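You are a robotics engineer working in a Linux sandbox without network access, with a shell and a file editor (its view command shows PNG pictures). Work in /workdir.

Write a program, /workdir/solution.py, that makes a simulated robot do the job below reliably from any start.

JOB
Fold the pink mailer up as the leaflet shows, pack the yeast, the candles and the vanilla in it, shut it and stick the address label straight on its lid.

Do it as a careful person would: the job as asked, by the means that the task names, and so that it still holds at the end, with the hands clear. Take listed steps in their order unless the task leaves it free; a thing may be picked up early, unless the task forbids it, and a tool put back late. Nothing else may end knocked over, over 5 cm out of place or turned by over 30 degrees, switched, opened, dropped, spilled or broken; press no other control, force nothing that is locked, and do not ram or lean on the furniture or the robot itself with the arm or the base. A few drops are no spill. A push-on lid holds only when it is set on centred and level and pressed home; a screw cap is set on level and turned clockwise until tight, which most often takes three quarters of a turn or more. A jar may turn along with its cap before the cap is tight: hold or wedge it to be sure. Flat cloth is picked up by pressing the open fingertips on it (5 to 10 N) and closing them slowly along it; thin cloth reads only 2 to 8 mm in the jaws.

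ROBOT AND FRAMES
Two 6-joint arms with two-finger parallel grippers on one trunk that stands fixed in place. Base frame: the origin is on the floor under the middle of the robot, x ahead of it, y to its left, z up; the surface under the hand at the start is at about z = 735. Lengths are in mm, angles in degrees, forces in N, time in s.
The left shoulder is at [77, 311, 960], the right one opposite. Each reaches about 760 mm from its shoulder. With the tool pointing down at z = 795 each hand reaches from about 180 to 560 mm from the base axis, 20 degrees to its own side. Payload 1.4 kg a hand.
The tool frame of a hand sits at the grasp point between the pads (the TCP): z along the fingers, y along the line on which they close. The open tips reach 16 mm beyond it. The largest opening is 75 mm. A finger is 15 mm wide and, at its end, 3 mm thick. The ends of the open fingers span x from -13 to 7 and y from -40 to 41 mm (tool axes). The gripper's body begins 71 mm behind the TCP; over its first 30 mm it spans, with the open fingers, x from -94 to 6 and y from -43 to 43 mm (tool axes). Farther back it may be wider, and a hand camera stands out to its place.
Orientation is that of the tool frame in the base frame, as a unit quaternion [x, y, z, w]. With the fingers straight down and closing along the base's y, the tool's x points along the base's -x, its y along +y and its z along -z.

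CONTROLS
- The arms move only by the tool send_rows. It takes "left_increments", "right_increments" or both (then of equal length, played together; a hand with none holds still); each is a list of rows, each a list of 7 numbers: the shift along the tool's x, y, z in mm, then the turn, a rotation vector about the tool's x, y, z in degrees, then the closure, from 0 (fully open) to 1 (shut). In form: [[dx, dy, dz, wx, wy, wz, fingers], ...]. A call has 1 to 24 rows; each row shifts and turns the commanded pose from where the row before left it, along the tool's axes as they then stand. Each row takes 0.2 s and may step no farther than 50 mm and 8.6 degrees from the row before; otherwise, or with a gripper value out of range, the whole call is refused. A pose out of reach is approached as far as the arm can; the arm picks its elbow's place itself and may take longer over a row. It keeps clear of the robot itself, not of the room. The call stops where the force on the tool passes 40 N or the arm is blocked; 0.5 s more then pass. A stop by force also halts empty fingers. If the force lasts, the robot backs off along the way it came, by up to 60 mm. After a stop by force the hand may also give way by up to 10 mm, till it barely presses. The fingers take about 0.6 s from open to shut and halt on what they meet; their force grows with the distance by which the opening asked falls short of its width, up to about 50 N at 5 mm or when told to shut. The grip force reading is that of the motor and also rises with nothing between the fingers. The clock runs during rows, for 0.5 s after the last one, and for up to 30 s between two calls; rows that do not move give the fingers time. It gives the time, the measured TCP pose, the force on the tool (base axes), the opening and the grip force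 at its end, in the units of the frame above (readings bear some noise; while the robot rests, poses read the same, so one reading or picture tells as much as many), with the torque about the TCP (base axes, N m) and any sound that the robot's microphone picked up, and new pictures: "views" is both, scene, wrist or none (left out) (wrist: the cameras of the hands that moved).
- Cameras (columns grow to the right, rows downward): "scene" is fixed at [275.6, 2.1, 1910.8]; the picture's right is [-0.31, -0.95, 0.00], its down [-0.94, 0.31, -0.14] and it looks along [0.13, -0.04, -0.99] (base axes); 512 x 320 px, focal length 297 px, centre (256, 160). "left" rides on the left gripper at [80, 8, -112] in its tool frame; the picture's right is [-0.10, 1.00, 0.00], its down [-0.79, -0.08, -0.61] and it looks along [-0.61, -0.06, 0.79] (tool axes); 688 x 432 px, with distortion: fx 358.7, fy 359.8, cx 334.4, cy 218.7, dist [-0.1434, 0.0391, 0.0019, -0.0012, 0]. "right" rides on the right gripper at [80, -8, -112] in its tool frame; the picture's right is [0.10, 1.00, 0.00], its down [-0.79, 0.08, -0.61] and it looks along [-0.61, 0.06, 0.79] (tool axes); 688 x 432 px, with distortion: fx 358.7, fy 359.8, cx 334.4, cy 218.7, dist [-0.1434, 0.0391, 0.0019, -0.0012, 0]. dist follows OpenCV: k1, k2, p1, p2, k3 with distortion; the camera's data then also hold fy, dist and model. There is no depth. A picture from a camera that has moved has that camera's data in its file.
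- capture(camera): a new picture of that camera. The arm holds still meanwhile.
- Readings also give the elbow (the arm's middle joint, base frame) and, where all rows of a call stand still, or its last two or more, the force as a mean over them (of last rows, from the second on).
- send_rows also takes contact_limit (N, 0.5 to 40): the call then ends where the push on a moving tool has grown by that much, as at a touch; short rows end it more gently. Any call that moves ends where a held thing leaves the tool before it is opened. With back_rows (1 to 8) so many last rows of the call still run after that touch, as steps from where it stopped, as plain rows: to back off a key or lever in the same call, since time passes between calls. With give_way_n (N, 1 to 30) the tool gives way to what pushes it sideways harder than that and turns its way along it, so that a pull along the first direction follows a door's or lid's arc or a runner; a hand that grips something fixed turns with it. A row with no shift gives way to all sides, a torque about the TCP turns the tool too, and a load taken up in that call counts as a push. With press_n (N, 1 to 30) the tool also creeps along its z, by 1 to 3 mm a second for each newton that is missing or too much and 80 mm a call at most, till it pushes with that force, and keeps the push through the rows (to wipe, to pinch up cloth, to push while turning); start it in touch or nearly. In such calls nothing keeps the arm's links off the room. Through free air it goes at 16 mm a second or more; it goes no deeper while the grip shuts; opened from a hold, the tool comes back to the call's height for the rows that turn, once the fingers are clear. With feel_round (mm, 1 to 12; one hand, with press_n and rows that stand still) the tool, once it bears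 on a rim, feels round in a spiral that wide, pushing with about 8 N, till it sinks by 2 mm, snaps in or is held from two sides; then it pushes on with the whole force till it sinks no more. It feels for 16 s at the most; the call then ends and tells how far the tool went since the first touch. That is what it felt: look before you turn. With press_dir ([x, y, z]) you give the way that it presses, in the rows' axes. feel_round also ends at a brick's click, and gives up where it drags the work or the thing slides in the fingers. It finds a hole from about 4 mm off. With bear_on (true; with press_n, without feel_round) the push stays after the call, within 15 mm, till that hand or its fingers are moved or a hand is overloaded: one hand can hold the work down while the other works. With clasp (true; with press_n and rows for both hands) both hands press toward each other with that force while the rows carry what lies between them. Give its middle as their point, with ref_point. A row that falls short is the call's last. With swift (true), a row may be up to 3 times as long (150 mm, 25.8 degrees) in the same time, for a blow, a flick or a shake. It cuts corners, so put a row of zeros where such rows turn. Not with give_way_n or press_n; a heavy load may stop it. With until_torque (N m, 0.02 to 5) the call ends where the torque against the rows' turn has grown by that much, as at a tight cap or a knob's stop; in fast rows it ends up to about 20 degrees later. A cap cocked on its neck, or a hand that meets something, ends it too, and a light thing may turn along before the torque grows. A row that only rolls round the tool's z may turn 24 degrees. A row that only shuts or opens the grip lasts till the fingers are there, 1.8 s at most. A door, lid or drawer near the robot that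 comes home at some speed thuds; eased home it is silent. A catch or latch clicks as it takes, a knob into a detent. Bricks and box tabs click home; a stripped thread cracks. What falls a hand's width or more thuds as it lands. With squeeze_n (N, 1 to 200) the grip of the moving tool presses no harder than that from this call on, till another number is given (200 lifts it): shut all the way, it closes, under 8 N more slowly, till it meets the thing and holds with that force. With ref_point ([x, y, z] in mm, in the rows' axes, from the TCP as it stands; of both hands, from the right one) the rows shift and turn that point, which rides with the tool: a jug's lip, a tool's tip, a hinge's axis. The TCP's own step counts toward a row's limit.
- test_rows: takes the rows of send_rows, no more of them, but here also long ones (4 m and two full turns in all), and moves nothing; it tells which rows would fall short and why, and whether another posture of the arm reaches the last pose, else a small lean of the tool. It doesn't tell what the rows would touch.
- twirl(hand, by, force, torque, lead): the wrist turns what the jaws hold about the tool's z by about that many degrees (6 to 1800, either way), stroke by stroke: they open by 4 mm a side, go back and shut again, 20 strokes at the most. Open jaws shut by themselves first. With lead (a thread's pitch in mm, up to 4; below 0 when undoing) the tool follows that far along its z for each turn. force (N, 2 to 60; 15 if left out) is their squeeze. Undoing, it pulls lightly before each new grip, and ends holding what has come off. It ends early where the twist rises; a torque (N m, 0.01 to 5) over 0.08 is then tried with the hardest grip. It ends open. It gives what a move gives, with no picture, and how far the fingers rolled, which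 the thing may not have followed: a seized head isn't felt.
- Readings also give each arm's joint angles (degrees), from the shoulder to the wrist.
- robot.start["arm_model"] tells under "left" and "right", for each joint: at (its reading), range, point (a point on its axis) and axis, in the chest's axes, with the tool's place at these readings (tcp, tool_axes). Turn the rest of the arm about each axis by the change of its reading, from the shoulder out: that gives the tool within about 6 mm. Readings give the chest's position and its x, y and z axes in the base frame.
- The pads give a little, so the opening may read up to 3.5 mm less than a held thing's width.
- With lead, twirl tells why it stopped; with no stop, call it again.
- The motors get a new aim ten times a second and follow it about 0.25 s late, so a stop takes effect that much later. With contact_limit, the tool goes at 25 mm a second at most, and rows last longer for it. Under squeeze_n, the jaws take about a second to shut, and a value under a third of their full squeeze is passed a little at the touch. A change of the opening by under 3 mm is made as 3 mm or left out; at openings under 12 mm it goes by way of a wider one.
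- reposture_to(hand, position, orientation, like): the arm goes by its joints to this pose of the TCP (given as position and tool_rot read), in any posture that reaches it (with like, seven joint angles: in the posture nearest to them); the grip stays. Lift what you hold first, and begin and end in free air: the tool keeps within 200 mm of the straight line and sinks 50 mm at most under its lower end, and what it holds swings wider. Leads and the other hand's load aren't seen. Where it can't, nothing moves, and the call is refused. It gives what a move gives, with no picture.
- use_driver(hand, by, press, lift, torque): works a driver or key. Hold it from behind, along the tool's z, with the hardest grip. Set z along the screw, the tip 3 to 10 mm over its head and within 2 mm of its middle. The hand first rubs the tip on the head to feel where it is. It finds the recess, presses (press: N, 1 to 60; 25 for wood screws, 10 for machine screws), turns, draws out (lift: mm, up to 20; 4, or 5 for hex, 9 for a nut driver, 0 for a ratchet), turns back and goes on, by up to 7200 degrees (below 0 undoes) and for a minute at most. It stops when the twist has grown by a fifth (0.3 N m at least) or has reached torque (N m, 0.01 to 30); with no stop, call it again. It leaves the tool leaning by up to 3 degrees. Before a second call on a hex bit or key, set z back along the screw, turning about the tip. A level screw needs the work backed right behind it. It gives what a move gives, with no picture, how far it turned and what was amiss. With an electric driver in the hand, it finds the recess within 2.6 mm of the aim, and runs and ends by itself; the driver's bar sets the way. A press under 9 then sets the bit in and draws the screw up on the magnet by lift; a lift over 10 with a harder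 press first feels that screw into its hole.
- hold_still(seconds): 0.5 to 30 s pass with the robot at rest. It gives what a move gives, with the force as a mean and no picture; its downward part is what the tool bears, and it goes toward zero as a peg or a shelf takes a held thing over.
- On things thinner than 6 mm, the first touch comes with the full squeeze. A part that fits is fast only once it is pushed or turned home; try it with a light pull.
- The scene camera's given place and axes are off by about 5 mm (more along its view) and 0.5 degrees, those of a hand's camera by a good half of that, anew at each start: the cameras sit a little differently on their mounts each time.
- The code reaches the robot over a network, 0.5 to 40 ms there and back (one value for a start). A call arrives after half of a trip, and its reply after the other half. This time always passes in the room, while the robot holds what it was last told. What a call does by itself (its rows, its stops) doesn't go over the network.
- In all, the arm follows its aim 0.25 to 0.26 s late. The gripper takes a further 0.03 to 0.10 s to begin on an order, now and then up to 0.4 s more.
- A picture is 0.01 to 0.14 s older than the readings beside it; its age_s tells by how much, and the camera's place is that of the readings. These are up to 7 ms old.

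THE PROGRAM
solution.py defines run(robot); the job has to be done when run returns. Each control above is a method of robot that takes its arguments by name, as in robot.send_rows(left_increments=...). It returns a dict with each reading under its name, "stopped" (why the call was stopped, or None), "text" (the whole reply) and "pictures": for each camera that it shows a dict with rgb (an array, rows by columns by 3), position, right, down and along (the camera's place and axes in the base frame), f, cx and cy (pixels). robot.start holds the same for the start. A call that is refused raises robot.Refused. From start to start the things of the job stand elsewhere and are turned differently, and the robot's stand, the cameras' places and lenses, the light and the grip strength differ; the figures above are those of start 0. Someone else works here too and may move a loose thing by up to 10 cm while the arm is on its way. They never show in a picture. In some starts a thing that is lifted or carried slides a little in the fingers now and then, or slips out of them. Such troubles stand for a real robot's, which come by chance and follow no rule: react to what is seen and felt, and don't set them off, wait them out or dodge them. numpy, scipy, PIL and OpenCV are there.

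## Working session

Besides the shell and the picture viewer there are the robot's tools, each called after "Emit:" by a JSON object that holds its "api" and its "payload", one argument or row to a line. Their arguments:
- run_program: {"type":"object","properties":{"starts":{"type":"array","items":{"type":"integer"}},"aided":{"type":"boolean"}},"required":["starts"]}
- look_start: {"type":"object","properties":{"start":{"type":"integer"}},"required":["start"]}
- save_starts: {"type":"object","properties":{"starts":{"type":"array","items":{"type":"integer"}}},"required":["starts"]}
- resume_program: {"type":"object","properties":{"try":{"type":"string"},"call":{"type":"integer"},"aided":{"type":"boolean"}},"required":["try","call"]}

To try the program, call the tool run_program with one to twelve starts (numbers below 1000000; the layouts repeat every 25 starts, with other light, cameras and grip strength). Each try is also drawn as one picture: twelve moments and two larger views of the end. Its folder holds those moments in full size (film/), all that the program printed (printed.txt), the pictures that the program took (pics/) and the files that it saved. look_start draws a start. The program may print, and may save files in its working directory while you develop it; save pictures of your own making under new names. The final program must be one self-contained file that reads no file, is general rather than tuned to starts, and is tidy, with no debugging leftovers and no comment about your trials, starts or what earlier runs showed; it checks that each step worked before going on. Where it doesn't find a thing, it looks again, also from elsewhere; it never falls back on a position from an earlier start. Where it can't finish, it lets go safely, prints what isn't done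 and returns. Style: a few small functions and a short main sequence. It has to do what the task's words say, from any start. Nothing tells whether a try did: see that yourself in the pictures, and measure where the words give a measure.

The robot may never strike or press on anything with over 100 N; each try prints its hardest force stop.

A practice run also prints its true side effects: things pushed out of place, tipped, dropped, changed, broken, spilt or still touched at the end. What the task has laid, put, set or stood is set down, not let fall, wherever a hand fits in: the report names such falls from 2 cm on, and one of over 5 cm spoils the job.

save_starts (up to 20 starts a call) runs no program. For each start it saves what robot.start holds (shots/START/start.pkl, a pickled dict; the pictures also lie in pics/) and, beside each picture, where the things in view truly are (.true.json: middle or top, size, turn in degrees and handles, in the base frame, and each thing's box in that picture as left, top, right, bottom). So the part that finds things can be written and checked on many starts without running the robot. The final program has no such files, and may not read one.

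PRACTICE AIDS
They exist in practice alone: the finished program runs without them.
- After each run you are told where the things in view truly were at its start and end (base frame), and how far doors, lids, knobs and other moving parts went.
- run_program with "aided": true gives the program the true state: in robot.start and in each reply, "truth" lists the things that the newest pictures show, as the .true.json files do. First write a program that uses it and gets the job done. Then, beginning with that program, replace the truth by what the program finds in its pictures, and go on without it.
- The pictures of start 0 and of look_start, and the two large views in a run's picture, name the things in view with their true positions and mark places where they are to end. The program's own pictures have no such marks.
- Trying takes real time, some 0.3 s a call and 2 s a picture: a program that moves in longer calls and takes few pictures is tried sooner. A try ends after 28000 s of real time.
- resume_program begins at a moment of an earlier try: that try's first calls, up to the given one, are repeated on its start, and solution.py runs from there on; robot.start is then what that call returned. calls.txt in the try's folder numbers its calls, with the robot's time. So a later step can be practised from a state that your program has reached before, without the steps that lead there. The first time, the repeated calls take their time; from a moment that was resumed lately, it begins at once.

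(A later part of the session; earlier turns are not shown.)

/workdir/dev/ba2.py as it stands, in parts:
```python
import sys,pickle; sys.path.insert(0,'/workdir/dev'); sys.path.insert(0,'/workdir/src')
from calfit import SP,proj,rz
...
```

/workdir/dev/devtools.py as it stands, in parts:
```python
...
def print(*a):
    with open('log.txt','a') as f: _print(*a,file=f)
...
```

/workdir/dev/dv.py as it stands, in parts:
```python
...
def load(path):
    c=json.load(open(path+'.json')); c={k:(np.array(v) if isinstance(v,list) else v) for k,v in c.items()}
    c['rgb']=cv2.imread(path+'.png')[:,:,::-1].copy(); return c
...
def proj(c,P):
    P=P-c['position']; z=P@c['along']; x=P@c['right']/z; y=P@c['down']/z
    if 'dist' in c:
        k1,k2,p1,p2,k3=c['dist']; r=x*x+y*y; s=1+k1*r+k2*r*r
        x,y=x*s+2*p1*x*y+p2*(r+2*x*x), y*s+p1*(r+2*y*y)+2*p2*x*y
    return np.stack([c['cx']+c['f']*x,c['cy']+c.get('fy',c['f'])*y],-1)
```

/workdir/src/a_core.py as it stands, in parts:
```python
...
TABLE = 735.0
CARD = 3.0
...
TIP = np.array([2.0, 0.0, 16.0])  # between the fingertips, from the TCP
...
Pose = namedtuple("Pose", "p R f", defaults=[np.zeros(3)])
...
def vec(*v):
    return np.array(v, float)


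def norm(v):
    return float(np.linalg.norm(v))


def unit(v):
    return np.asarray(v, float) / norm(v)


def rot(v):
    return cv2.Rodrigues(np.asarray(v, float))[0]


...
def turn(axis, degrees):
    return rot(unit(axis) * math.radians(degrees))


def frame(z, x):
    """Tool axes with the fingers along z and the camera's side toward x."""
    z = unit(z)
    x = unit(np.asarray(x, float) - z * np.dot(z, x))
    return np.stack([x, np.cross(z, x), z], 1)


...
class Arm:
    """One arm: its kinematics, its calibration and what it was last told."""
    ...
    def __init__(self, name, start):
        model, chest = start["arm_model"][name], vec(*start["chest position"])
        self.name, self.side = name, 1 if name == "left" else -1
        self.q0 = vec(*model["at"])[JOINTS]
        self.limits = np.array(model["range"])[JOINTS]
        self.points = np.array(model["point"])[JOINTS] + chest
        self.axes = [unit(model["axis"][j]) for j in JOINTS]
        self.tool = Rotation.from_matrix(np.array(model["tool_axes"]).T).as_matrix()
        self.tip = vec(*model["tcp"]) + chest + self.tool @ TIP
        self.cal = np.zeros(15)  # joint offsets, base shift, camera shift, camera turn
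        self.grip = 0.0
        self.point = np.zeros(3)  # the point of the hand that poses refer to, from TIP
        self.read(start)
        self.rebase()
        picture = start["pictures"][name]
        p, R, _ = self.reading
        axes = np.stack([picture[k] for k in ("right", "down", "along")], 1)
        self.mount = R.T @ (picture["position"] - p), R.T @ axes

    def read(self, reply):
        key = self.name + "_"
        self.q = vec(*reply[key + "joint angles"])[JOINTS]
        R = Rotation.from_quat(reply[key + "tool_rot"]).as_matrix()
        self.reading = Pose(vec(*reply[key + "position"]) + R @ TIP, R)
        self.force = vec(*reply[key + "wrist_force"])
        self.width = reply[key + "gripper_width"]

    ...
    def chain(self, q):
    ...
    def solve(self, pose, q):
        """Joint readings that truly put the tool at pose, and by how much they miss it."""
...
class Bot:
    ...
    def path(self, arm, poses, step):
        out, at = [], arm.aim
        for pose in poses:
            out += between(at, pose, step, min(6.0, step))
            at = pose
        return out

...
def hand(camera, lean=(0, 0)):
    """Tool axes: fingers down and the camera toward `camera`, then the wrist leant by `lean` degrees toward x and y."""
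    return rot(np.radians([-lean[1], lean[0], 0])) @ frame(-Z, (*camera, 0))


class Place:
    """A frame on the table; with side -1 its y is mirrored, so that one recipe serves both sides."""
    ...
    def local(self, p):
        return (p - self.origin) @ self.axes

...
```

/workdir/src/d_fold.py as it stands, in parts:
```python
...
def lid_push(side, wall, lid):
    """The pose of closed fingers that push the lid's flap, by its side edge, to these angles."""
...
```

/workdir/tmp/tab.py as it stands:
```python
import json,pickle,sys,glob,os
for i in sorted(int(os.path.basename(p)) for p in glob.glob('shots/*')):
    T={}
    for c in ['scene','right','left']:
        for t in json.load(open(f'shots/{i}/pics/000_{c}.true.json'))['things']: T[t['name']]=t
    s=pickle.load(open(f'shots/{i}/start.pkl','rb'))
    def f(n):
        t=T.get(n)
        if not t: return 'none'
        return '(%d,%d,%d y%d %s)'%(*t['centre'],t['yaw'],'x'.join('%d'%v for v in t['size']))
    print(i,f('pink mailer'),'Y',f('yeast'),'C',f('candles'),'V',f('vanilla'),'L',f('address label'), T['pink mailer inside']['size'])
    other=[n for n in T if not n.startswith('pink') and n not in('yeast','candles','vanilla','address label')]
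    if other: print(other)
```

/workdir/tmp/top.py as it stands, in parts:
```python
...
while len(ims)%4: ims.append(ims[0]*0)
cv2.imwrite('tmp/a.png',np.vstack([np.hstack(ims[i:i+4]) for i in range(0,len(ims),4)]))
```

Emit:
{"api": "run_program", "payload": {
  "starts": [17],
  "aided": true
}}

```text
start 17: the program ran to its end; ended at 14 s after 10 calls; force stops 0; side effects: none; picture: runs/023_start17/film.png
truly, at the start (base frame, mm): pink mailer middle [386.0, -38.0, 736.0], turned -91.0 degrees; yeast middle [507.0, 184.0, 745.0], turned 140.0 degrees; pink mailer inside top [390.0, -38.0, 738.0], turned -91.0 degrees; candles middle [479.0, 285.0, 744.0], turned 82.0 degrees; vanilla middle [474.0, 392.0, 744.0], turned 102.0 degrees; address label middle [432.0, -404.0, 810.0], turned -98.0 degrees; pink mailer left inner wall middle [389.0, 170.0, 736.0], turned to 0.0 degrees (shut 90.0, open 0.0); pink mailer left wall top middle [388.0, 133.0, 736.0], turned to 0.0 degrees (shut 90.0, open 0.0); pink mailer left outer wall middle [388.0, 95.0, 736.0], turned to 0.0 degrees (shut 90.0, open 0.0); pink mailer left front ear middle [293.0, 86.0, 736.0], turned to -0.0 degrees (shut 90.0, open 0.0); pink mailer left back ear middle [482.0, 83.0, 736.0], turned to 0.0 degrees (shut 90.0, open 0.0); label feeder middle [472.0, -409.0, 772.0], turned -98.0 degrees; pink mailer left lid wing middle [578.0, 72.0, 736.0], turned to 0.0 degrees (shut 90.0, open 0.0); pink mailer front wall middle [290.0, -37.0, 736.0], turned to 0.0 degrees (shut 90.0, open 0.0); pink mailer back wall middle [482.0, -40.0, 736.0], turned to -0.0 degrees (shut 90.0, open 0.0); pink mailer right inner wall middle [383.0, -246.0, 736.0], turned to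 0.0 degrees (shut 90.0, open 0.0)
truly, at the end (base frame, mm): pink mailer middle [386.0, -38.0, 736.0], turned -91.0 degrees; yeast middle [507.0, 184.0, 745.0], turned 140.0 degrees; pink mailer inside top [390.0, -38.0, 738.0], turned -91.0 degrees; candles middle [479.0, 285.0, 744.0], turned 82.0 degrees; vanilla middle [474.0, 392.0, 744.0], turned 102.0 degrees; pink mailer left outer wall middle [388.0, 95.0, 736.0], turned to 0.0 degrees (shut 90.0, open 0.0); pink mailer left wall top middle [388.0, 133.0, 736.0], turned to 0.0 degrees (shut 90.0, open 0.0); pink mailer left inner wall middle [389.0, 170.0, 736.0], turned to 0.0 degrees (shut 90.0, open 0.0); pink mailer left back ear middle [482.0, 83.0, 736.0], turned to 0.0 degrees (shut 90.0, open 0.0); pink mailer left front ear middle [293.0, 86.0, 736.0], turned to -0.0 degrees (shut 90.0, open 0.0); pink mailer back wall middle [482.0, -40.0, 736.0], turned to -0.0 degrees (shut 90.0, open 0.0); pink mailer front wall middle [290.0, -37.0, 736.0], turned to 0.0 degrees (shut 90.0, open 0.0); pink mailer left lid wing middle [578.0, 72.0, 736.0], turned to 0.0 degrees (shut 90.0, open 0.0); pink mailer right outer wall middle [384.0, -171.0, 736.0], turned to 0.0 degrees (shut 90.0, open 0.0); pink mailer right wall top middle [383.0, -209.0, 736.0], turned to 0.0 degrees (shut 90.0, open 0.0); pink mailer lid middle [576.0, -41.0, 736.0], turned to -0.0 degrees (shut 90.0, open 0.0)
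truly, parts that move: pink mailer left inner wall turns from 90 (shut) to 0 (open) degrees: 0 at the start, 0 to 0 on the way, 0 at the end; pink mailer left wall top turns from 90 (shut) to 0 (open) degrees: 0 at the start, 0 to 0 on the way, 0 at the end; pink mailer left outer wall turns from 90 (shut) to 0 (open) degrees: 0 at the start, 0 to 0 on the way, 0 at the end; pink mailer left front ear turns from 90 (shut) to 0 (open) degrees: -0 at the start, -0 to -0 on the way, -0 at the end; pink mailer left back ear turns from 90 (shut) to 0 (open) degrees: 0 at the start, 0 to 0 on the way, 0 at the end; pink mailer left lid wing turns from 90 (shut) to 0 (open) degrees: 0 at the start, 0 to 0 on the way, 0 at the end; pink mailer front wall turns from 90 (shut) to 0 (open) degrees: 0 at the start, 0 to 0 on the way, 0 at the end; pink mailer back wall turns from 90 (shut) to 0 (open) degrees: -0 at the start, -0 to -0 on the way, -0 at the end
```

```bash
cd /workdir && cat > tmp/handview.py <<'EOF'
import sys,pickle; sys.path[:0]=['/workdir/dev','/workdir/src']
from a_core import *; from dv import proj
D=pickle.load(open('runs/023_start17/hand.pkl','rb')); ims=[]
for k,(pic,p,R,pr,Rr,m,c) in enumerate(D):
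    A=Rr@rot(np.radians(c[12:15]))@m[1]; cam=dict(pic,position=pr+Rr@(m[0]+c[9:12]),right=A[:,0],down=A[:,1],along=A[:,2])
    u,v=np.meshgrid(np.arange(-140,140,.7),np.arange(-260,20,.7))
    P=np.stack([u,0*u,v],-1) if k==0 else np.stack([0*u-20,u,v],-1)
    uv=proj(cam,p+(P-[TIP[0],0,0])@R.T).astype('f4')
    im=cv2.remap((255*(pic['rgb'][:,:,::-1]/255)**.5).astype('u1'),uv[...,0],uv[...,1],cv2.INTER_CUBIC)
    for a in range(-140,141,20):
        x=int((a+140)/.7); cv2.line(im,(x,0),(x,400),(0,255,255) if a==0 else (90,160,90),1); cv2.putText(im,str(a),(x,12),0,.3,(0,0,255))
    for a in range(-260,21,20):
        y=int((a+260)/.7); cv2.line(im,(0,y),(400,y),(0,255,255) if a==0 else (90,160,90),1); cv2.putText(im,str(a),(0,y),0,.3,(0,0,255))
    ims.append(im); print(R.T@(cam['position']-p))
cv2.imwrite('tmp/a.png',np.hstack(ims))
EOF
python3 tmp/handview.py
```

```text
[ -10.27830323 -402.31267159 -113.02512053]
[-401.11313367    9.98809535 -118.35254142]
[-401.32948052   10.63688112 -117.52975646]
```

View /workdir/tmp/a.png

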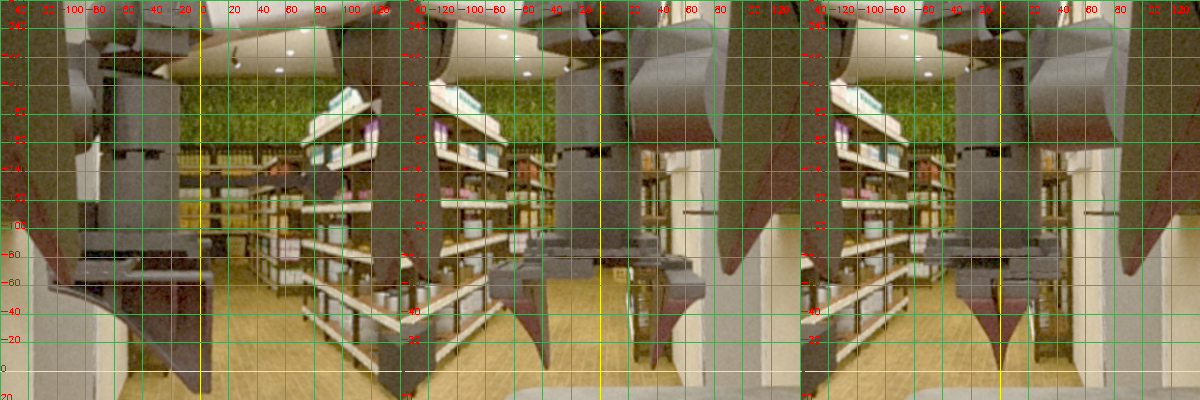

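```bash
cd /workdir && cat > tmp/handview.py <<'EOF'
import sys,pickle; sys.path[:0]=['/workdir/dev','/workdir/src']
from a_core import *; from dv import proj
D=pickle.load(open('runs/023_start17/hand.pkl','rb')); ims=[]
for k,(pic,p,R,pr,Rr,m,c) in enumerate(D):
    A=Rr@rot(np.radians(c[12:15]))@m[1]; cam=dict(pic,position=pr+Rr@(m[0]+c[9:12]),right=A[:,0],down=A[:,1],along=A[:,2])
    u0=(-110,-20,-60)[k]; S=.3
    u,v=np.meshgrid(np.arange(u0,u0+(130,110,110)[k],S),np.arange(-110,10,S))
    P=np.stack([u,0*u-40,v],-1) if k==0 else np.stack([0*u-10,u,v],-1)
    uv=proj(cam,p+(P-[TIP[0],0,0])@R.T).astype('f4')
    im=cv2.remap((255*(pic['rgb'][:,:,::-1]/255)**.5).astype('u1'),uv[...,0],uv[...,1],cv2.INTER_CUBIC)
    for a in range(u0,u0+131,10):
        x=int((a-u0)/S); cv2.line(im,(x,0),(x,400),(0,255,255) if a==0 else (90,160,90),1); cv2.putText(im,str(a),(x,12),0,.3,(0,0,255))
    for a in range(-110,11,10):
        y=int((a+110)/S); cv2.line(im,(0,y),(500,y),(0,255,255) if a==0 else (90,160,90),1); cv2.putText(im,str(a),(0,y),0,.3,(0,0,255))
    ims.append(im)
cv2.imwrite('tmp/a.png',np.hstack(ims))
EOF
python3 tmp/handview.py
```

```text
(no output)
```

View /workdir/tmp/a.png

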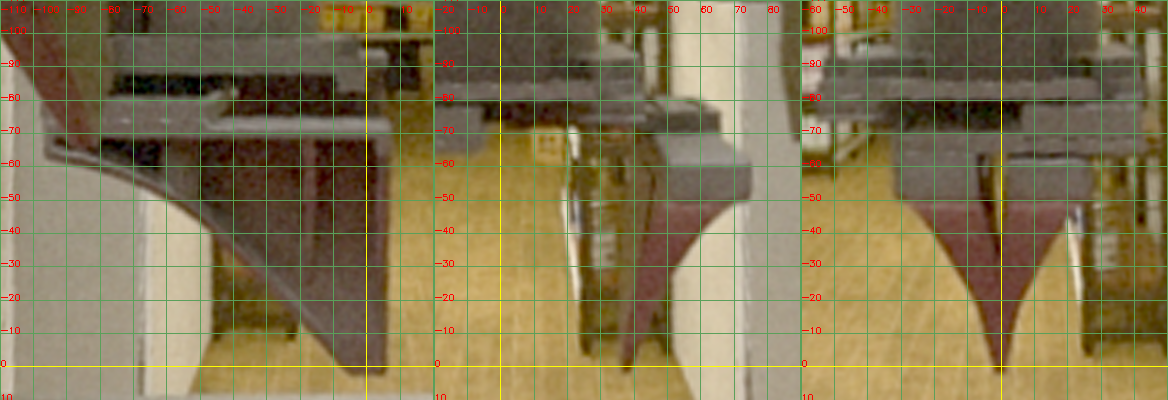

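```bash
cd /workdir
python3 tmp/tab.py; python3 tmp/top.py $(seq 0 24) ; cat tmp/top.py; python3 - <<'EOF'
import pickle,numpy as np
s=pickle.load(open('/workdir/shots/17/start.pkl','rb')); m=s['arm_model']['left']
for k,v in m.items(): print(k,np.round(v,1).tolist() if not isinstance(v,str) else v)
EOF
```

```text
0 (450,-136,736 y-52 196x123x3) Y (465,204,745 y171 50x75x20) C (534,195,744 y-178 42x85x18) V (336,235,744 y178 46x66x18) L (385,-446,810 y-125 60x85x0) [152.0, 96.0]
1 (391,-69,736 y-83 196x123x3) Y (578,170,745 y99 50x75x20) C (449,262,744 y11 42x85x18) V (396,413,744 y-90 46x66x18) L (490,-453,810 y-80 60x85x0) [152.0, 96.0]
['label feeder']
2 (309,-169,736 y-77 196x123x3) Y (358,117,745 y114 50x75x20) C (503,75,744 y116 42x85x18) V (468,225,744 y-129 46x66x18) L (524,-518,810 y-114 60x85x0) [152.0, 96.0]
3 (382,5,736 y-113 196x123x3) Y (298,354,745 y163 50x75x20) C (481,305,744 y-7 42x85x18) V (388,366,744 y167 46x66x18) L (472,-430,810 y-69 60x85x0) [152.0, 96.0]
['label feeder']
4 (399,-134,736 y-99 196x123x3) Y (363,223,745 y1 50x75x20) C (603,79,744 y158 42x85x18) V (546,172,744 y-99 46x66x18) L (614,-447,810 y-73 60x85x0) [152.0, 96.0]
5 (363,-24,736 y-100 196x123x3) Y (548,262,745 y13 50x75x20) C (566,140,744 y83 42x85x18) V (385,369,744 y170 46x66x18) L (566,-453,810 y-100 60x85x0) [152.0, 96.0]
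6 (383,-192,736 y-83 196x123x3) Y (295,108,745 y147 50x75x20) C (421,176,744 y-90 42x85x18) V (507,62,744 y-38 46x66x18) L (539,-505,810 y-95 60x85x0) [152.0, 96.0]
7 (452,-126,736 y-113 196x123x3) Y (469,168,745 y-178 50x75x20) C (558,294,744 y99 42x85x18) V (409,275,744 y-66 46x66x18) L (447,-478,810 y-94 60x85x0) [152.0, 96.0]
['label feeder']
8 (411,-176,736 y-78 196x123x3) Y (304,128,745 y-82 50x75x20) C (416,163,744 y112 42x85x18) V (461,253,744 y-14 46x66x18) L (552,-428,810 y-102 60x85x0) [152.0, 96.0]
9 (382,-182,736 y-76 196x123x3) Y (300,159,745 y-30 50x75x20) C (451,85,744 y-122 42x85x18) V (473,313,744 y-58 46x66x18) L (469,-546,810 y-69 60x85x0) [152.0, 96.0]
10 (457,-227,736 y28 196x123x3) Y (320,173,745 y-141 50x75x20) C (419,194,744 y1 42x85x18) V (576,197,744 y154 46x66x18) L (385,-492,810 y-118 60x85x0) [152.0, 96.0]
11 (397,-89,736 y-116 196x123x3) Y (420,229,745 y170 50x75x20) C (587,216,744 y68 42x85x18) V (386,410,744 y-99 46x66x18) L (536,-382,810 y-97 60x85x0) [152.0, 96.0]
['label feeder']
12 (447,-50,736 y119 196x123x3) Y (507,299,745 y-166 50x75x20) C (430,240,744 y-8 42x85x18) V (379,360,744 y115 46x66x18) L (318,-480,810 y-104 60x85x0) [152.0, 96.0]
['label feeder']
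13 (372,-216,736 y-63 196x123x3) Y (324,123,745 y178 50x75x20) C (503,85,744 y140 42x85x18) V (411,217,744 y141 46x66x18) L (526,-568,810 y-94 60x85x0) [152.0, 96.0]
14 (420,-182,736 y-102 196x123x3) Y (336,168,745 y-173 50x75x20) C (621,150,744 y-17 42x85x18) V (368,313,744 y-98 46x66x18) L (408,-504,810 y-72 60x85x0) [152.0, 96.0]
15 (435,-192,736 y-109 196x123x3) Y (372,35,745 y122 50x75x20) C (534,110,744 y-85 42x85x18) V (481,240,744 y100 46x66x18) L (518,-521,810 y-88 60x85x0) [152.0, 96.0]
16 (423,-97,736 y-66 196x123x3) Y (325,271,745 y148 50x75x20) C (470,403,744 y-42 42x85x18) V (480,281,744 y-64 46x66x18) L (447,-411,810 y-126 60x85x0) [152.0, 96.0]
['label feeder']
17 (386,-38,736 y-91 196x123x3) Y (507,184,745 y140 50x75x20) C (479,285,744 y82 42x85x18) V (474,392,744 y102 46x66x18) L (432,-404,810 y-98 60x85x0) [152.0, 96.0]
['label feeder']
18 (317,-53,736 y-97 196x123x3) Y (418,411,745 y-24 50x75x20) C (462,224,744 y106 42x85x18) V (319,394,744 y-59 46x66x18) L (466,-380,810 y-80 60x85x0) [152.0, 96.0]
19 (394,-218,736 y-94 196x123x3) Y (445,95,745 y78 50x75x20) C (570,93,744 y107 42x85x18) V (394,261,744 y-10 46x66x18) L (608,-491,810 y-68 60x85x0) [152.0, 96.0]
20 (342,-192,736 y-112 196x123x3) Y (298,50,745 y-136 50x75x20) C (451,266,744 y44 42x85x18) V (283,217,744 y24 46x66x18) L (473,-581,810 y-92 60x85x0) [152.0, 96.0]
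21 (421,-56,736 y-98 196x123x3) Y (366,287,745 y-111 50x75x20) C (562,166,744 y-168 42x85x18) V (502,378,744 y163 46x66x18) L (392,-428,810 y-68 60x85x0) [152.0, 96.0]
22 (303,-134,736 y-104 196x123x3) Y (331,208,745 y154 50x75x20) C (554,47,744 y-40 42x85x18) V (438,194,744 y15 46x66x18) L (448,-524,810 y-112 60x85x0) [152.0, 96.0]
23 (410,-183,736 y-104 196x123x3) Y (331,130,745 y25 50x75x20) C (594,62,744 y-138 42x85x18) V (476,150,744 y-73 46x66x18) L (566,-504,810 y-70 60x85x0) [152.0, 96.0]
24 (341,-194,736 y-97 196x123x3) Y (484,104,745 y-133 50x75x20) C (503,339,744 y47 42x85x18) V (477,223,744 y-43 46x66x18) L (464,-554,810 y-53 60x85x0) [152.0, 96.0]
import sys,pickle,numpy as np,cv2,json
ims=[]
for s in map(int,sys.argv[1:]):
    st=pickle.load(open(f'shots/{s}/start.pkl','rb')); p=st['pictures']['scene']
    xs=np.arange(1000,100,-4.); ys=np.arange(750,-850,-4.)
    P=np.stack(np.broadcast_arrays(xs[:,None],ys[None],735.),-1)-np.array(p['position'])
    z=P@np.array(p['along']); u=p['cx']+p['f']*(P@np.array(p['right']))/z; v=p['cy']+p['f']*(P@np.array(p['down']))/z
    im=cv2.remap(np.asarray(p['rgb'])[...,::-1].copy(),u.astype('f4'),v.astype('f4'),cv2.INTER_LINEAR)
    for x in(300,500,700): cv2.line(im,(0,(1000-x)//4),(399,(1000-x)//4),(0,255,0) if x==700 else (0,120,0),1)
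    cv2.line(im,(187,0),(187,224),(0,120,0),1)
    cv2.putText(im,str(s),(3,15),0,.6,(0,255,255),2); ims.append(im)
while len(ims)%4: ims.append(ims[0]*0)
cv2.imwrite('tmp/a.png',np.vstack([np.hstack(ims[i:i+4]) for i in range(0,len(ims),4)]))
at [14.7, 21.4, 0.0, 85.5, 72.5, 89.3, 14.8]
range [[-148.0, 173.0], [-88.0, 118.0], [0.0, 0.0], [2.0, 175.0], [-88.0, 88.0], [2.0, 178.0], [-118.0, 118.0]]
point [[60.0, 300.0, -40.9], [79.3, 294.9, 0.0], [79.3, 294.9, 0.0], [172.3, 270.5, 245.9], [415.9, 206.5, 232.4], [455.0, 196.2, 158.9], [417.1, 205.7, 123.1]]
axis [[0.0, 0.0, -1.0], [0.3, 1.0, 0.0], [0.0, 0.0, 0.0], [0.3, 1.0, 0.0], [0.3, 1.0, 0.0], [1.0, -0.3, 0.0], [-0.0, 0.0, 1.0]]Traceback (most recent call last):
  File "<stdin>", line 3, in <module>
    return _wrapfunc(a, 'round', decimals=decimals, out=out)
    return _wrapit(obj, method, *args, **kwds)
    result = getattr(arr, method)(*args, **kwds)
numpy._core._exceptions._UFuncOutputCastingError: Cannot cast ufunc 'multiply' output from dtype('float64') to dtype('bool') with casting rule 'same_kind'
```

```bash
cd /workdir && cat > src/b_blank.py <<'EOF'


def mirrored(points):
    return points + [(x, -y) for x, y in points[::-1]]


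def panel_table():
    """For each panel of the flat blank: its parent, a point of its crease, the way out from there and its outline."""
    panels = {
        "base": (None, (0, 0), (1, 0), mirrored([(-61.5, 98), (61.5, 98)])),
        "front": ("base", (-61.5, 0), (-1, 0), mirrored([(-130.5, 95), (-61.5, 95)])),
        "back": ("base", (61.5, 0), (1, 0), mirrored([(61.5, 95), (130.5, 95)])),
        "lid": ("back", (130.5, 0), (1, 0), mirrored([(130.5, 87.5), (248, 87.5)])),
        "flap": ("lid", (248, 0), (1, 0), mirrored([(248, 82.3), (290, 82.3), (304, 76.5), (310.5, 62)])),
    }
    ear = [(65, 95), (65, 152.5), (112, 152.5), (126, 127), (128, 95)]
    wing = [(130.5, 87.5), (138, 108.5), (147, 120), (156, 129), (183, 146.5), (221, 146.5), (241.5, 87.5)]
    for side in (1, -1):
        for name, parent, outline in (
            ("front ear", "front", [(-x, y) for x, y in ear[::-1]]),
            ("back ear", "back", ear),
            ("wing", "lid", wing),
            ("outer", "base", [(-63, 98), (-63, 167), (63, 167), (63, 98)]),
            ("top", ("outer", side), [(-58.5, 167), (-58.5, 174), (58.5, 174), (58.5, 167)]),
            ("inner", ("top", side), [(-58.5, 174), (-55.5, 241), (55.5, 241), (58.5, 174)]),
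        ):
            panels[name, side] = parent, (0, side * outline[0][1]), (0, side), [(x, side * y) for x, y in outline][::side]
    return panels


PANELS = panel_table()


def lift(folds, name):
    """The turn and shift that take a panel from where it lay flat to where these fold angles put it."""
    parent, hinge, out, _ = PANELS[name]
    if parent is None:
        return np.eye(3), np.zeros(3)
    R, t = lift(folds, parent)
    hinge, fold = vec(*hinge, CARD / 2), turn((out[1], -out[0], 0), folds.get(name, 0))
    return R @ fold, R @ (hinge - fold @ hinge) + t
EOF
cat > dev/geo.py <<'EOF'
import sys,pickle
exec(open('/workdir/src/a_core.py').read()+open('/workdir/src/b_blank.py').read())
np.set_printoptions(precision=1,suppress=True,linewidth=200)
ST=pickle.load(open('/workdir/shots/17/start.pkl','rb'))
ARMS={1:Arm('left',ST),-1:Arm('right',ST)}
def cloud(w,side=1):
    P=[]
    for z in np.r_[0,2,5,np.arange(9,73,5)]:
        xs=np.interp(z,(0,21,44,57,63),(-6,-25,-50,-70,-96)); t=np.interp(z,(0,20,40,60),(3,8,17,26))
        for x in np.linspace(6,xs,int((6-xs)/9)+2):
            for s in(1,-1): P+=[(x,s*w/2,-z),(x,s*(w/2+t),-z)]
    n=len(P)
    for x in np.linspace(-90,6,9):
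        for y in np.linspace(-45,45,8): P+=[(x,y,-74),(x,y,-95)]
    for z in range(100,230,12):
        for a in np.arange(12)*np.pi/6: P.append((-44+30*np.cos(a),30*np.sin(a),-z))
    for x in range(-10,70,8): P+=[(x,8*side+d,-135+e) for d,e in((7,0),(-7,0),(0,7),(0,-7))]
    for d in np.random.RandomState(0).randn(40,3): P.append(vec(82,8*side,-130)+16*unit(d))
    return np.array(P)-[2,0,0]
_C={}
def handpts(pose,w,side=1):
    if (w,side) not in _C: _C[w,side]=cloud(w,side)
    return pose.p+_C[w,side]@pose.R.T
SPH=np.array([unit(d) for d in np.random.RandomState(1).randn(24,3)])
def armpts(arm,q):
    p,R,pts,ax=arm.chain(q); w=p+R@vec(-46,0,-245)
    C=[(w,38),((w+pts[3])/2,38)]+[(pts[3]+(pts[2]-pts[3])*s,40) for s in np.linspace(0,1,7)]
    return np.vstack([c+r*SPH for c,r in C])
def pdist(P,folds,name):
    R,t=lift(folds,name); L=(P-t)@R; O=np.array(PANELS[name][3]); A=O; B=np.roll(O,-1,0); E=B-A
    D=L[:,None,:2]-A[None]; s=np.clip((D*E).sum(2)/(E*E).sum(1),0,1); d=np.linalg.norm(D-s[...,None]*E,axis=2).min(1)
    cr=E[:,0]*D[...,1]-E[:,1]*D[...,0]; inside=(cr<=0).all(1)|(cr>=0).all(1)
    return np.hypot(np.where(inside,0,d),np.maximum(abs(L[:,2]-1.5)-1.5,0))
def ik(side,pose):
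    arm=ARMS[side]; best=None
    for seed in(vec(side*20,20,85,70,90,0),vec(side*20,20,85,20,90,90),vec(side*20,20,85,20,90,-90)):
        q,m=arm.solve(pose,seed)
        if best is None or m<best[1]: best=q,m
        if m<1: break
    q,m=best; marg=np.minimum(q-arm.limits[:,0],arm.limits[:,1]-q)
    return q,m,marg
def report(tag,side,p,R,w,folds,base=(420,-30),skip=(),other=None,show=True,tipfree=10):
    """p,R in the mirrored frame of the arm `side`; folds are given for side=+1 as the working side"""
    pose=Pose(vec(*p),R); P=handpts(pose,w); pl=Place(*base,0,side); q,m,marg=ik(side,pl(p,R))
    P=np.vstack([P,pl.local(armpts(ARMS[side],q))]); far=np.linalg.norm((P-pose.p)[:,None]-np.outer([w/2,-w/2],R[:,1]),axis=2).min(1)>tipfree
    d={n:pdist(P[far],folds,n).min() for n in PANELS if n not in skip}; d['table']=P[far,2].min()
    if other is not None:
        from scipy.spatial import cKDTree
        d['other']=cKDTree(other).query(P)[0].min()
    near=sorted(d.items(),key=lambda kv:kv[1])[:3]; wr=pl(p,R).p+pl(p,R).R@vec(-46,0,-245)
    if show: print(tag,'miss %.0f'%m,'q',q.round().astype(int),'marg %d@%d'%(marg.min(),marg.argmin()),'wrist',wr.round().astype(int),' '.join('%s:%.0f'%(k if isinstance(k,str) else k[0]+'+-'[k[1]<0],v) for k,v in near))
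    return m,marg,d,P
EOF
cat > tmp/t1.py <<'EOF'
exec(open('/workdir/dev/geo.py').read()); exec(open('/workdir/src/d_fold.py').read())
for bx in(386,430):
  print('pusher',bx)
  for a in(20,45,90,110,133):
    s=Place(0,0,0); P=lid_push(s,a,8); report(a,-1,P.p-[0,0,TABLE],P.R,0,{'back':a,'lid':8},(bx,-30))
print('holder')
for cam,lean,spot in(((-1,0),(0,45),(-45,85)),((-1,0),(-20,45),(-45,85)),((-1,0),(-35,40),(-40,85)),((0,1),(-30,35),(-40,85)),((0,1),(-20,45),(-40,85)),((0,1),(-45,20),(-40,85)),((0.6,1),(-20,45),(-40,85)),((-1,0),(0,40),(-10,150))):
    report((cam,lean),1,(*spot,3),hand(cam,lean),0,{'back':133,'lid':10,('inner',1):0},(420,-30))
EOF
python3 tmp/t1.py
```

```text
pusher 386
20 miss 0 q [ 7 65 62  2 53 40] marg 50@4 wrist [ 569 -275  945] flap:0 lid:18 wing+:18
45 miss 0 q [ 7 49 73 13 49 36] marg 47@4 wrist [ 539 -280 1024] flap:0 lid:18 wing+:23
90 miss 0 q [  9  23 102  25  43  28] marg 41@4 wrist [ 436 -285 1083] flap:5 lid:11 wing+:21
110 miss 0 q [ 11  15 116  25  41  24] marg 39@4 wrist [ 389 -284 1067] flap:0 lid:9 wing+:21
133 miss 0 q [ 13  13 130  20  40  21] marg 37@4 wrist [ 348 -281 1023] flap:1 lid:9 wing+:22
pusher 430
20 miss 0 q [ 7 84 24 22 53 40] marg 22@2 wrist [ 613 -275  945] flap:0 lid:18 wing+:18
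45 miss 0 q [ 7 62 49 25 49 36] marg 46@4 wrist [ 583 -280 1024] flap:0 lid:18 wing+:23
90 miss 0 q [ 8 32 88 31 43 27] marg 41@4 wrist [ 480 -285 1083] flap:5 lid:11 wing+:21
110 miss 0 q [ 10  24 104  30  41  23] marg 38@4 wrist [ 433 -284 1067] flap:0 lid:9 wing+:21
133 miss 0 q [ 12  21 118  25  39  18] marg 37@4 wrist [ 392 -281 1023] flap:1 lid:9 wing+:22
holder
((-1, 0), (0, 45)) miss 0 q [ 18  46 112   5  47  25] marg 45@4 wrist [421 228 911] base:0 back ear+:0 wing+:0
((-1, 0), (-20, 45)) miss 0 q [ 20  39 134 -33  57  32] marg 41@2 wrist [343 231 912] wing+:0 base:1 outer+:3
((-1, 0), (-35, 40)) miss 0 q [ 26  38 144 -54  72  35] marg 30@2 wrist [289 212 909] wing+:0 base:0 outer+:2
((0, 1), (-30, 35)) miss 0 q [ 39  32 143 -43  82 -48] marg 31@2 wrist [258 151 933] lid:0 wing+:0 flap:0
((0, 1), (-20, 45)) miss 0 q [ 30  33 141 -38  64 -49] marg 33@2 wrist [299 192 930] lid:0 wing+:0 base:1
((0, 1), (-45, 20)) miss 0 q [ 51  38 141 -46 110 -48] marg 33@2 wrist [204  87 912] flap:1 base:1 lid:3
((0.6, 1), (-20, 45)) miss 0 q [ 32  35 146 -45  65 -78] marg 29@2 wrist [277 194 918] flap:0 wing+:0 base:1
((-1, 0), (0, 40)) miss 0 q [  9  48 102  22  50  12] marg 48@4 wrist [456 277 926] outer+:0 table:2 top+:7
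```

```bash
cd /workdir && cat >> dev/geo.py <<'EOF'
def grip(folds,name,spot,az,cam,tilt=0):
    """tip at flat spot, fingers pointing along flat azimuth az, camera 90*cam further"""
    z=turn(Z,az)@X; R0=frame(z,turn(Z,90*cam)@z); R,t=lift(folds,name); return R@vec(*spot,1.5)+t,R@R0@turn(X,tilt)
EOF
cat > tmp/t1.py <<'EOF'
exec(open('/workdir/dev/geo.py').read())
for az,cam in((-35,1),(-25,1),(-45,1)):
  print('front',az,cam)
  for a in(25,45,90,120,140):
    f={'back':42,'front':a}; report(a,-1,*grip(f,'front',(-103,65),az,cam),16 if a==25 else 2,f,(430,-30),skip=['front',('front ear',1)])
for side in(1,):
 for az,cam,spot in((0,-1,(-95,120)),(-15,-1,(-95,120)),(-40,1,(-95,110)),(-25,1,(-95,125))):
  print('front ear',side,az,cam)
  for a in(0,45,90,145):
    f={'back':78,'front':80,('front ear',1):a}; report(a,side,*grip(f,('front ear',1),spot,az,cam),2,f,(430,-30),skip=[('front ear',1)])
EOF
python3 tmp/t1.py
```

```text
front -35 1
25 miss 221 q [ 51  64 172 -85 103 -70] marg 3@2 wrist [ 125 -198  850] table:3 base:47 outer+:52
45 miss 0 q [ 42  31 165 -72  88 -62] marg 10@2 wrist [ 179 -198  926] table:30 base:46 outer+:51
90 miss 0 q [ 24  25 121  17  58 -61] marg 53@2 wrist [ 368 -198 1005] base:45 table:48 outer+:51
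120 miss 0 q [ 18  54  76  66  47 -68] marg 22@3 wrist [ 503 -198  969] base:36 table:39 outer+:43
140 miss 102 q [ 16  89  17  85  43 -75] marg 3@3 wrist [ 574 -198  909] base:24 table:27 outer+:28
front -25 1
25 miss 121 q [ 59  59 165 -85 119 -66] marg 3@3 wrist [ 112 -157  856] table:6 base:47 outer+:54
45 miss 0 q [ 49  26 160 -57 102 -57] marg 15@2 wrist [ 168 -157  937] table:31 base:46 outer+:53
90 miss 0 q [ 29  27 116  24  68 -59] marg 59@2 wrist [ 368 -157 1019] base:46 table:49 outer+:53
120 miss 0 q [ 22  58  68  73  56 -67] marg 15@3 wrist [ 510 -157  982] base:37 table:40 outer+:45
140 miss 135 q [ 19  92   5  85  51 -74] marg 3@2 wrist [ 585 -157  918] base:25 table:28 lid:30
front -45 1
25 miss 261 q [-39 106 172 -85   9 115] marg 3@2 wrist [ 144 -236  841] table:-1 base:46 outer+:51
45 miss 0 q [ 33  38 167 -84  72 -66] marg 3@3 wrist [ 194 -236  911] table:29 base:44 outer+:49
90 miss 0 q [ 19  25 126   9  48 -64] marg 45@4 wrist [ 368 -236  984] base:44 table:47 outer+:50
120 miss 0 q [ 15  52  83  59  39 -69] marg 29@3 wrist [ 492 -236  951] base:34 table:37 outer+:42
140 miss 89 q [ 13  82  34  85  35 -75] marg 3@3 wrist [ 558 -236  895] outer+:23 base:23 table:26
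front ear 1 0 -1
0 miss 21 q [ 31  24 125  22  95 115] marg 3@5 wrist [ 320  136 1011] front:21 outer+:34 table:36
45 miss 0 q [ 30  31 110  30  95  75] marg 43@5 wrist [ 370  115 1019] front:20 outer+:37 table:40
90 miss 0 q [35 39 95 37 96 34] marg 51@3 wrist [ 390   65 1023] front:20 base:40 outer+:40
145 miss 0 q [ 43  42  91  39  97 -12] marg 48@3 wrist [ 360    7 1018] front:0 base:36 table:39
front ear 1 -15 -1
0 miss 0 q [ 23  23 133   9  80 113] marg 4@5 wrist [324 198 991] front:24 outer+:31 table:33
45 miss 0 q [ 23  37 103  36  80  68] marg 50@5 wrist [ 416  159 1007] front:23 outer+:35 table:38
90 miss 0 q [31 51 75 58 87 31] marg 30@3 wrist [ 454   65 1014] lid:19 wing+:19 front:22
145 miss 0 q [ 44  58  64  65 100  -9] marg 22@3 wrist [ 399  -44 1004] front:3 base:34 table:37
front ear 1 -40 1
0 miss 0 q [ 27  22 135  -6  59 -59] marg 40@2 wrist [325 202 983] front:8 outer+:36 table:38
45 miss 0 q [  26   37  102   46   57 -113] marg 4@5 wrist [ 421  162 1000] front:7 outer+:38 base:40
90 miss 126 q [  33   52   72   80   74 -115] marg 3@5 wrist [ 460   65 1007] lid:0 wing+:0 front:6
145 miss 206 q [ 43  58  64  85 106 115] marg 3@3 wrist [402 -47 997] front:0 base:37 table:40
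front ear 1 -25 1
0 miss 0 q [ 32  22 129   7  74 -57] marg 46@2 wrist [ 321  157 1007] front:12 outer+:38 table:40
45 miss 0 q [  31   32  107   38   71 -105] marg 12@5 wrist [ 385  130 1019] front:11 outer+:40 base:42
90 miss 108 q [  36   42   89   61   81 -115] marg 3@5 wrist [ 411   65 1023] wing+:1 lid:2 front:10
145 miss 196 q [ 41  44  86  67 102 115] marg 3@5 wrist [ 373  -10 1016] front:0 base:39 table:42
```

```bash
cd /workdir && cat >> dev/geo.py <<'EOF'
def az(a): return (math.cos(math.radians(a)),math.sin(math.radians(a)))
def clear(p,R,w,folds,names,tipfree=12,tip=0):
    P=handpts(Pose(vec(*p),R),w); P=P[np.linalg.norm(P-p-tip*R[:,1],axis=1)>tipfree]
    return [pdist(P,folds,n).min() for n in names]+[P[:,2].min()]
def contact(folds,name,spot,off=5):
    R,t=lift(folds,name); return R@vec(*spot,1.5-off)+t, R@Z
def feasible(p,R,bases):
    worst=99
    for side,b in bases:
        q,m,marg=ik(side,Place(*b,0,side)(p,R)); worst=min(worst,marg.min() if m<1 else -m)
    return worst
EOF
cat > tmp/t1.py <<'EOF'
exec(open('/workdir/dev/geo.py').read())
import itertools
name=('back ear',1); names=[name,('wing',1),'lid','back','front',('front ear',1),'flap']
bases=[(1,(430,-30)),(-1,(430,-30))]
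for e in(0,25,55,90,120,145):
    f={'back':82,'front':78,name:e}; p,n=contact(f,name,(61.5+28,95+44)); out=[]
    for a,lx,ly in itertools.product(range(30,271,30),range(-45,31,15),range(-15,61,15)):
        if math.hypot(lx,ly)>62: continue
        c=clear(p,hand(az(a),(lx,ly)),0,f,names); s=min(c[0]*4,*c[1:])
        if s>7: out.append((s,a,lx,ly))
    out.sort(reverse=True); res=[]
    for s,a,lx,ly in out:
        m=feasible(p,hand(az(a),(lx,ly)),bases)
        if m>10: res.append('%d/%d,%d:%d'%(a,lx,ly,s))
        if len(res)>22: break
    print(e,p,' '.join(res))
EOF
time python3 tmp/t1.py
```

```text
0 [ 70.3 139.   28.5] 
25 [ 51.5 137.   31.2] 210/0,45:8 180/0,60:8
55 [ 32.5 124.3  33.8] 180/0,60:22 180/-15,60:19 210/0,45:16 240/-15,45:14 210/-15,45:13 240/-30,45:11 270/15,30:11 240/0,45:9 270/0,45:9 240/15,30:8 210/-15,60:8 210/15,45:7
90 [ 21.8 100.   35.4] 210/-30,45:23 240/-15,30:19 240/-30,30:19 240/-15,45:15 180/-45,30:14 240/-30,45:13 210/-45,30:12 240/0,45:11 270/0,45:11 210/-15,45:11 210/-15,60:9 210/-30,30:8 270/0,30:7
120 [25.2 77.3 34.9] 240/-30,30:22 210/-45,30:20 210/-45,15:19 60/-15,60:18 240/-30,15:14 240/-15,45:14 240/-30,45:12 180/-45,30:11 210/-45,0:10 90/-15,60:9 60/0,60:9 210/-15,60:9 240/-15,30:7
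145 [36.3 61.8 33.3] 60/-15,45:17 240/-45,30:17 240/-45,15:15 60/-15,60:14 60/-15,30:12 90/-30,45:12 210/-45,15:11 240/-30,45:11 90/-15,60:10 240/-45,0:10 90/-45,30:9 210/-45,30:9 210/-45,0:7
real	0m9.065s
user	0m9.125s
sys	0m0.080s
```

```bash
cd /workdir && cat >> dev/geo.py <<'EOF'
def touch(folds,name,spot,R,w=0,tip=0):
    """tip position at which the hand just touches the panel's outer face; also the flat contact point"""
    Rp,t=lift(folds,name); p=Rp@vec(*spot,0)+t; L=(handpts(Pose(p-tip*R[:,1],R),w)-t)@Rp
    O=np.array(PANELS[name][3]); E=np.roll(O,-1,0)-O; D=L[:,None,:2]-O[None]; cr=E[:,0]*D[...,1]-E[:,1]*D[...,0]
    ins=(cr<=0).all(1)|(cr>=0).all(1); k=np.nonzero(ins)[0][L[ins,2].argmax()]
    return p-Rp[:,2]*L[k,2],L[k],Rp[:,2]
def along(name,folds,keys,angles,side_bases,w=0,other=None,extra=None):
    K=np.array(keys,float)
    for e in angles:
        u,v,a,lx,ly=[np.interp(e,K[:,0],K[:,i]) for i in range(1,6)]
        f={**folds,name:e}; R=hand(az(a),(lx,ly)); p,c,n=touch(f,name,(u,v),R,w)
        s,b=side_bases[0]
        report('%3d p%s c%s ik%d'%(e,p.round().astype(int),c.round().astype(int),feasible(p,R,side_bases)),s,p,R,w,f,b,skip=[name],other=other)
BOTH=[(1,(430,-30)),(-1,(430,-30))]
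EOF
cat > tmp/t1.py <<'EOF'
exec(open('/workdir/dev/geo.py').read())
A=(0,25,55,90,120,145)
print('back ear')
along(('back ear',1),{'back':82,'front':78},[(0,90,140,195,5,50),(90,90,137,220,-25,42),(145,90,137,240,-38,28)],A,BOTH)
for k in([(0,-85,137,190,-20,20),(145,-85,137,110,10,25)],[(0,-85,137,180,-15,10),(90,-85,137,130,0,35),(145,-85,137,60,5,30)],[(0,-85,137,250,-20,10),(90,-85,137,250,0,20),(145,-85,137,220,5,20)],[(0,-85,137,110,-25,25),(145,-85,137,110,0,40)]):
  print('front ear',k)
  along(('front ear',1),{'back':82,'front':78,('back ear',1):85},k,A,BOTH)
EOF
time python3 tmp/t1.py
```

```text
back ear
  0 p[ 72 140  29] c[ 92 150   5] ik23 miss 0 q [ 5 71 55 54 39 20] marg 34@3 wrist [565 303 908] table:19 wing+:25 outer+:28
 25 p[ 52 137  32] c[ 93 138   4] ik39 miss 0 q [ 6 57 83 29 43 32] marg 40@4 wrist [512 301 920] wing+:24 outer+:25 table:28
 55 p[ 34 125  34] c[ 92 138   4] ik43 miss 0 q [  8  46 105   4  48  48] marg 45@4 wrist [454 286 928] wing+:24 outer+:28 table:31
 90 p[ 24 100  36] c[ 92 139   4] ik49 miss 0 q [ 13  40 122 -22  57  65] marg 53@5 wrist [396 256 926] wing+:23 outer+:30 base:32
120 p[27 78 35] c[ 92 140   3] ik39 miss 0 q [ 20  38 126 -30  70  79] marg 39@5 wrist [365 213 933] wing+:18 front ear+:26 back:29
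145 p[39 63 33] c[ 92 141   2] ik29 miss 0 q [ 25  39 127 -34  81  88] marg 29@5 wrist [348 178 931] wing+:14 back:20 front ear+:26
front ear [(0, -85, 137, 190, -20, 20), (145, -85, 137, 110, 10, 25)]
  0 p[-95 137  18] c[-113  143   28] ik30 miss 0 q [ 25  21 140  -9  81  38] marg 34@2 wrist [296 199 982] table:21 outer+:30 top+:40
 25 p[-74 145  23] c[-113  148   26] ik41 miss 0 q [ 22  25 129   3  77  21] marg 45@2 wrist [339 200 991] outer+:23 table:26 top+:30
 55 p[-44 136  29] c[-107  151   19] ik57 miss 0 q [ 22  32 114  17  73   4] marg 61@2 wrist [ 392  183 1001] outer+:30 table:33 wing+:33
 90 p[-25 108  33] c[-102  152   11] ik56 miss 0 q [ 25  40  97  31  70 -12] marg 57@3 wrist [ 434  147 1006] wing+:3 back ear+:9 lid:12
120 p[-27  80  33] c[-98 150   6] ik49 miss 0 q [ 29  45  88  39  66 -26] marg 49@3 wrist [ 449  115 1004] lid:8 wing+:17 back ear+:17
145 p[-39  64  30] c[-88 144   4] ik45 miss 0 q [ 31  47  84  43  63 -38] marg 45@3 wrist [450  97 999] back ear+:22 front:24 lid:26
front ear [(0, -85, 137, 180, -15, 10), (90, -85, 137, 130, 0, 35), (145, -85, 137, 60, 5, 30)]
  0 p[-106  137   16] c[-123  130   39] ik37 miss 0 q [ 32  23 131   7  89  32] marg 43@2 wrist [305 150 996] table:20 front:32 outer+:38
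 25 p[-81 148  21] c[-118  142   34] ik45 miss 0 q [ 25  26 125  11  79  13] marg 50@2 wrist [348 180 998] outer+:23 table:25 top+:30
 55 p[-44 136  29] c[-108  149   19] ik59 miss 0 q [ 21  33 112  19  69  -6] marg 62@2 wrist [400 190 998] wing+:29 outer+:30 table:33
 90 p[-25 105  33] c[-106  150    8] ik53 miss 0 q [ 22  38 103  23  58 -24] marg 55@4 wrist [434 187 989] wing+:8 back ear+:11 lid:20
120 p[-25  83  33] c[-115  143    9] ik52 miss 0 q [ 28  37 103  25  60 -57] marg 58@4 wrist [ 418  145 1000] back ear+:20 front:33 base:35
145 p[-30  70  32] c[-122  134   15] ik23 miss 0 q [ 31  35 106  26  62 -86] marg 32@5 wrist [ 398  128 1000] front:18 back ear+:26 base:34
front ear [(0, -85, 137, 250, -20, 10), (90, -85, 137, 250, 0, 20), (145, -85, 137, 220, 5, 20)]
  0 p[-78 137  22] c[-109  150   10] ik22 miss 0 q [ 26  20 141  -5  90  96] marg 22@5 wrist [285 192 982] table:22 outer+:24 top+:33
 25 p[-58 137  26] c[-115  140    8] ik25 miss 0 q [ 21  24 132   5  83  92] marg 25@5 wrist [328 203 987] outer+:23 table:26 top+:30
 55 p[-37 126  31] c[-114  147    6] ik27 miss 0 q [ 19  30 120  16  77  90] marg 27@5 wrist [376 205 989] outer+:27 table:30 front:39
 90 p[-25 101  33] c[-86 139   4] ik27 miss 0 q [ 19  38 107  27  71  90] marg 27@5 wrist [420 195 984] back ear+:25 outer+:29 base:31
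120 p[-28  79  33] c[-87 140   4] ik41 miss 0 q [22 43 98 33 70 77] marg 41@5 wrist [440 167 984] back ear+:9 wing+:18 base:28
145 p[-38  64  30] c[-87 134   4] ik51 miss 0 q [25 45 93 37 70 66] marg 51@3 wrist [447 145 982] back ear+:0 wing+:5 back:20
front ear [(0, -85, 137, 110, -25, 25), (145, -85, 137, 110, 0, 40)]
  0 p[-81 137  21] c[-121  126   13] ik23 miss 0 q [ 35  19 145 -20  84 -33] marg 30@2 wrist [259 169 980] front:23 table:25 outer+:29
 25 p[-67 141  24] c[-120  135   18] ik29 miss 0 q [ 30  20 140 -13  77 -37] marg 35@2 wrist [291 185 986] front:24 outer+:28 table:29
 55 p[-42 132  30] c[-113  145   15] ik41 miss 0 q [ 26  24 129  -3  70 -39] marg 45@2 wrist [338 190 993] front:29 outer+:32 table:35
 90 p[-25 108  33] c[-115  140   11] ik52 miss 0 q [ 25  30 118   6  64 -39] marg 57@2 wrist [380 180 994] back ear+:25 outer+:35 front:36
120 p[-27  80  33] c[-90 141   5] ik54 miss 0 q [ 27  34 111  11  59 -37] marg 57@4 wrist [400 165 989] back ear+:24 front:25 base:34
145 p[-39  63  30] c[-90 143   3] ik50 miss 0 q [ 28  36 109  12  55 -35] marg 53@4 wrist [406 157 981] front:13 back ear+:28 base:31
real	0m0.980s
user	0m1.116s
sys	0m0.044s
```

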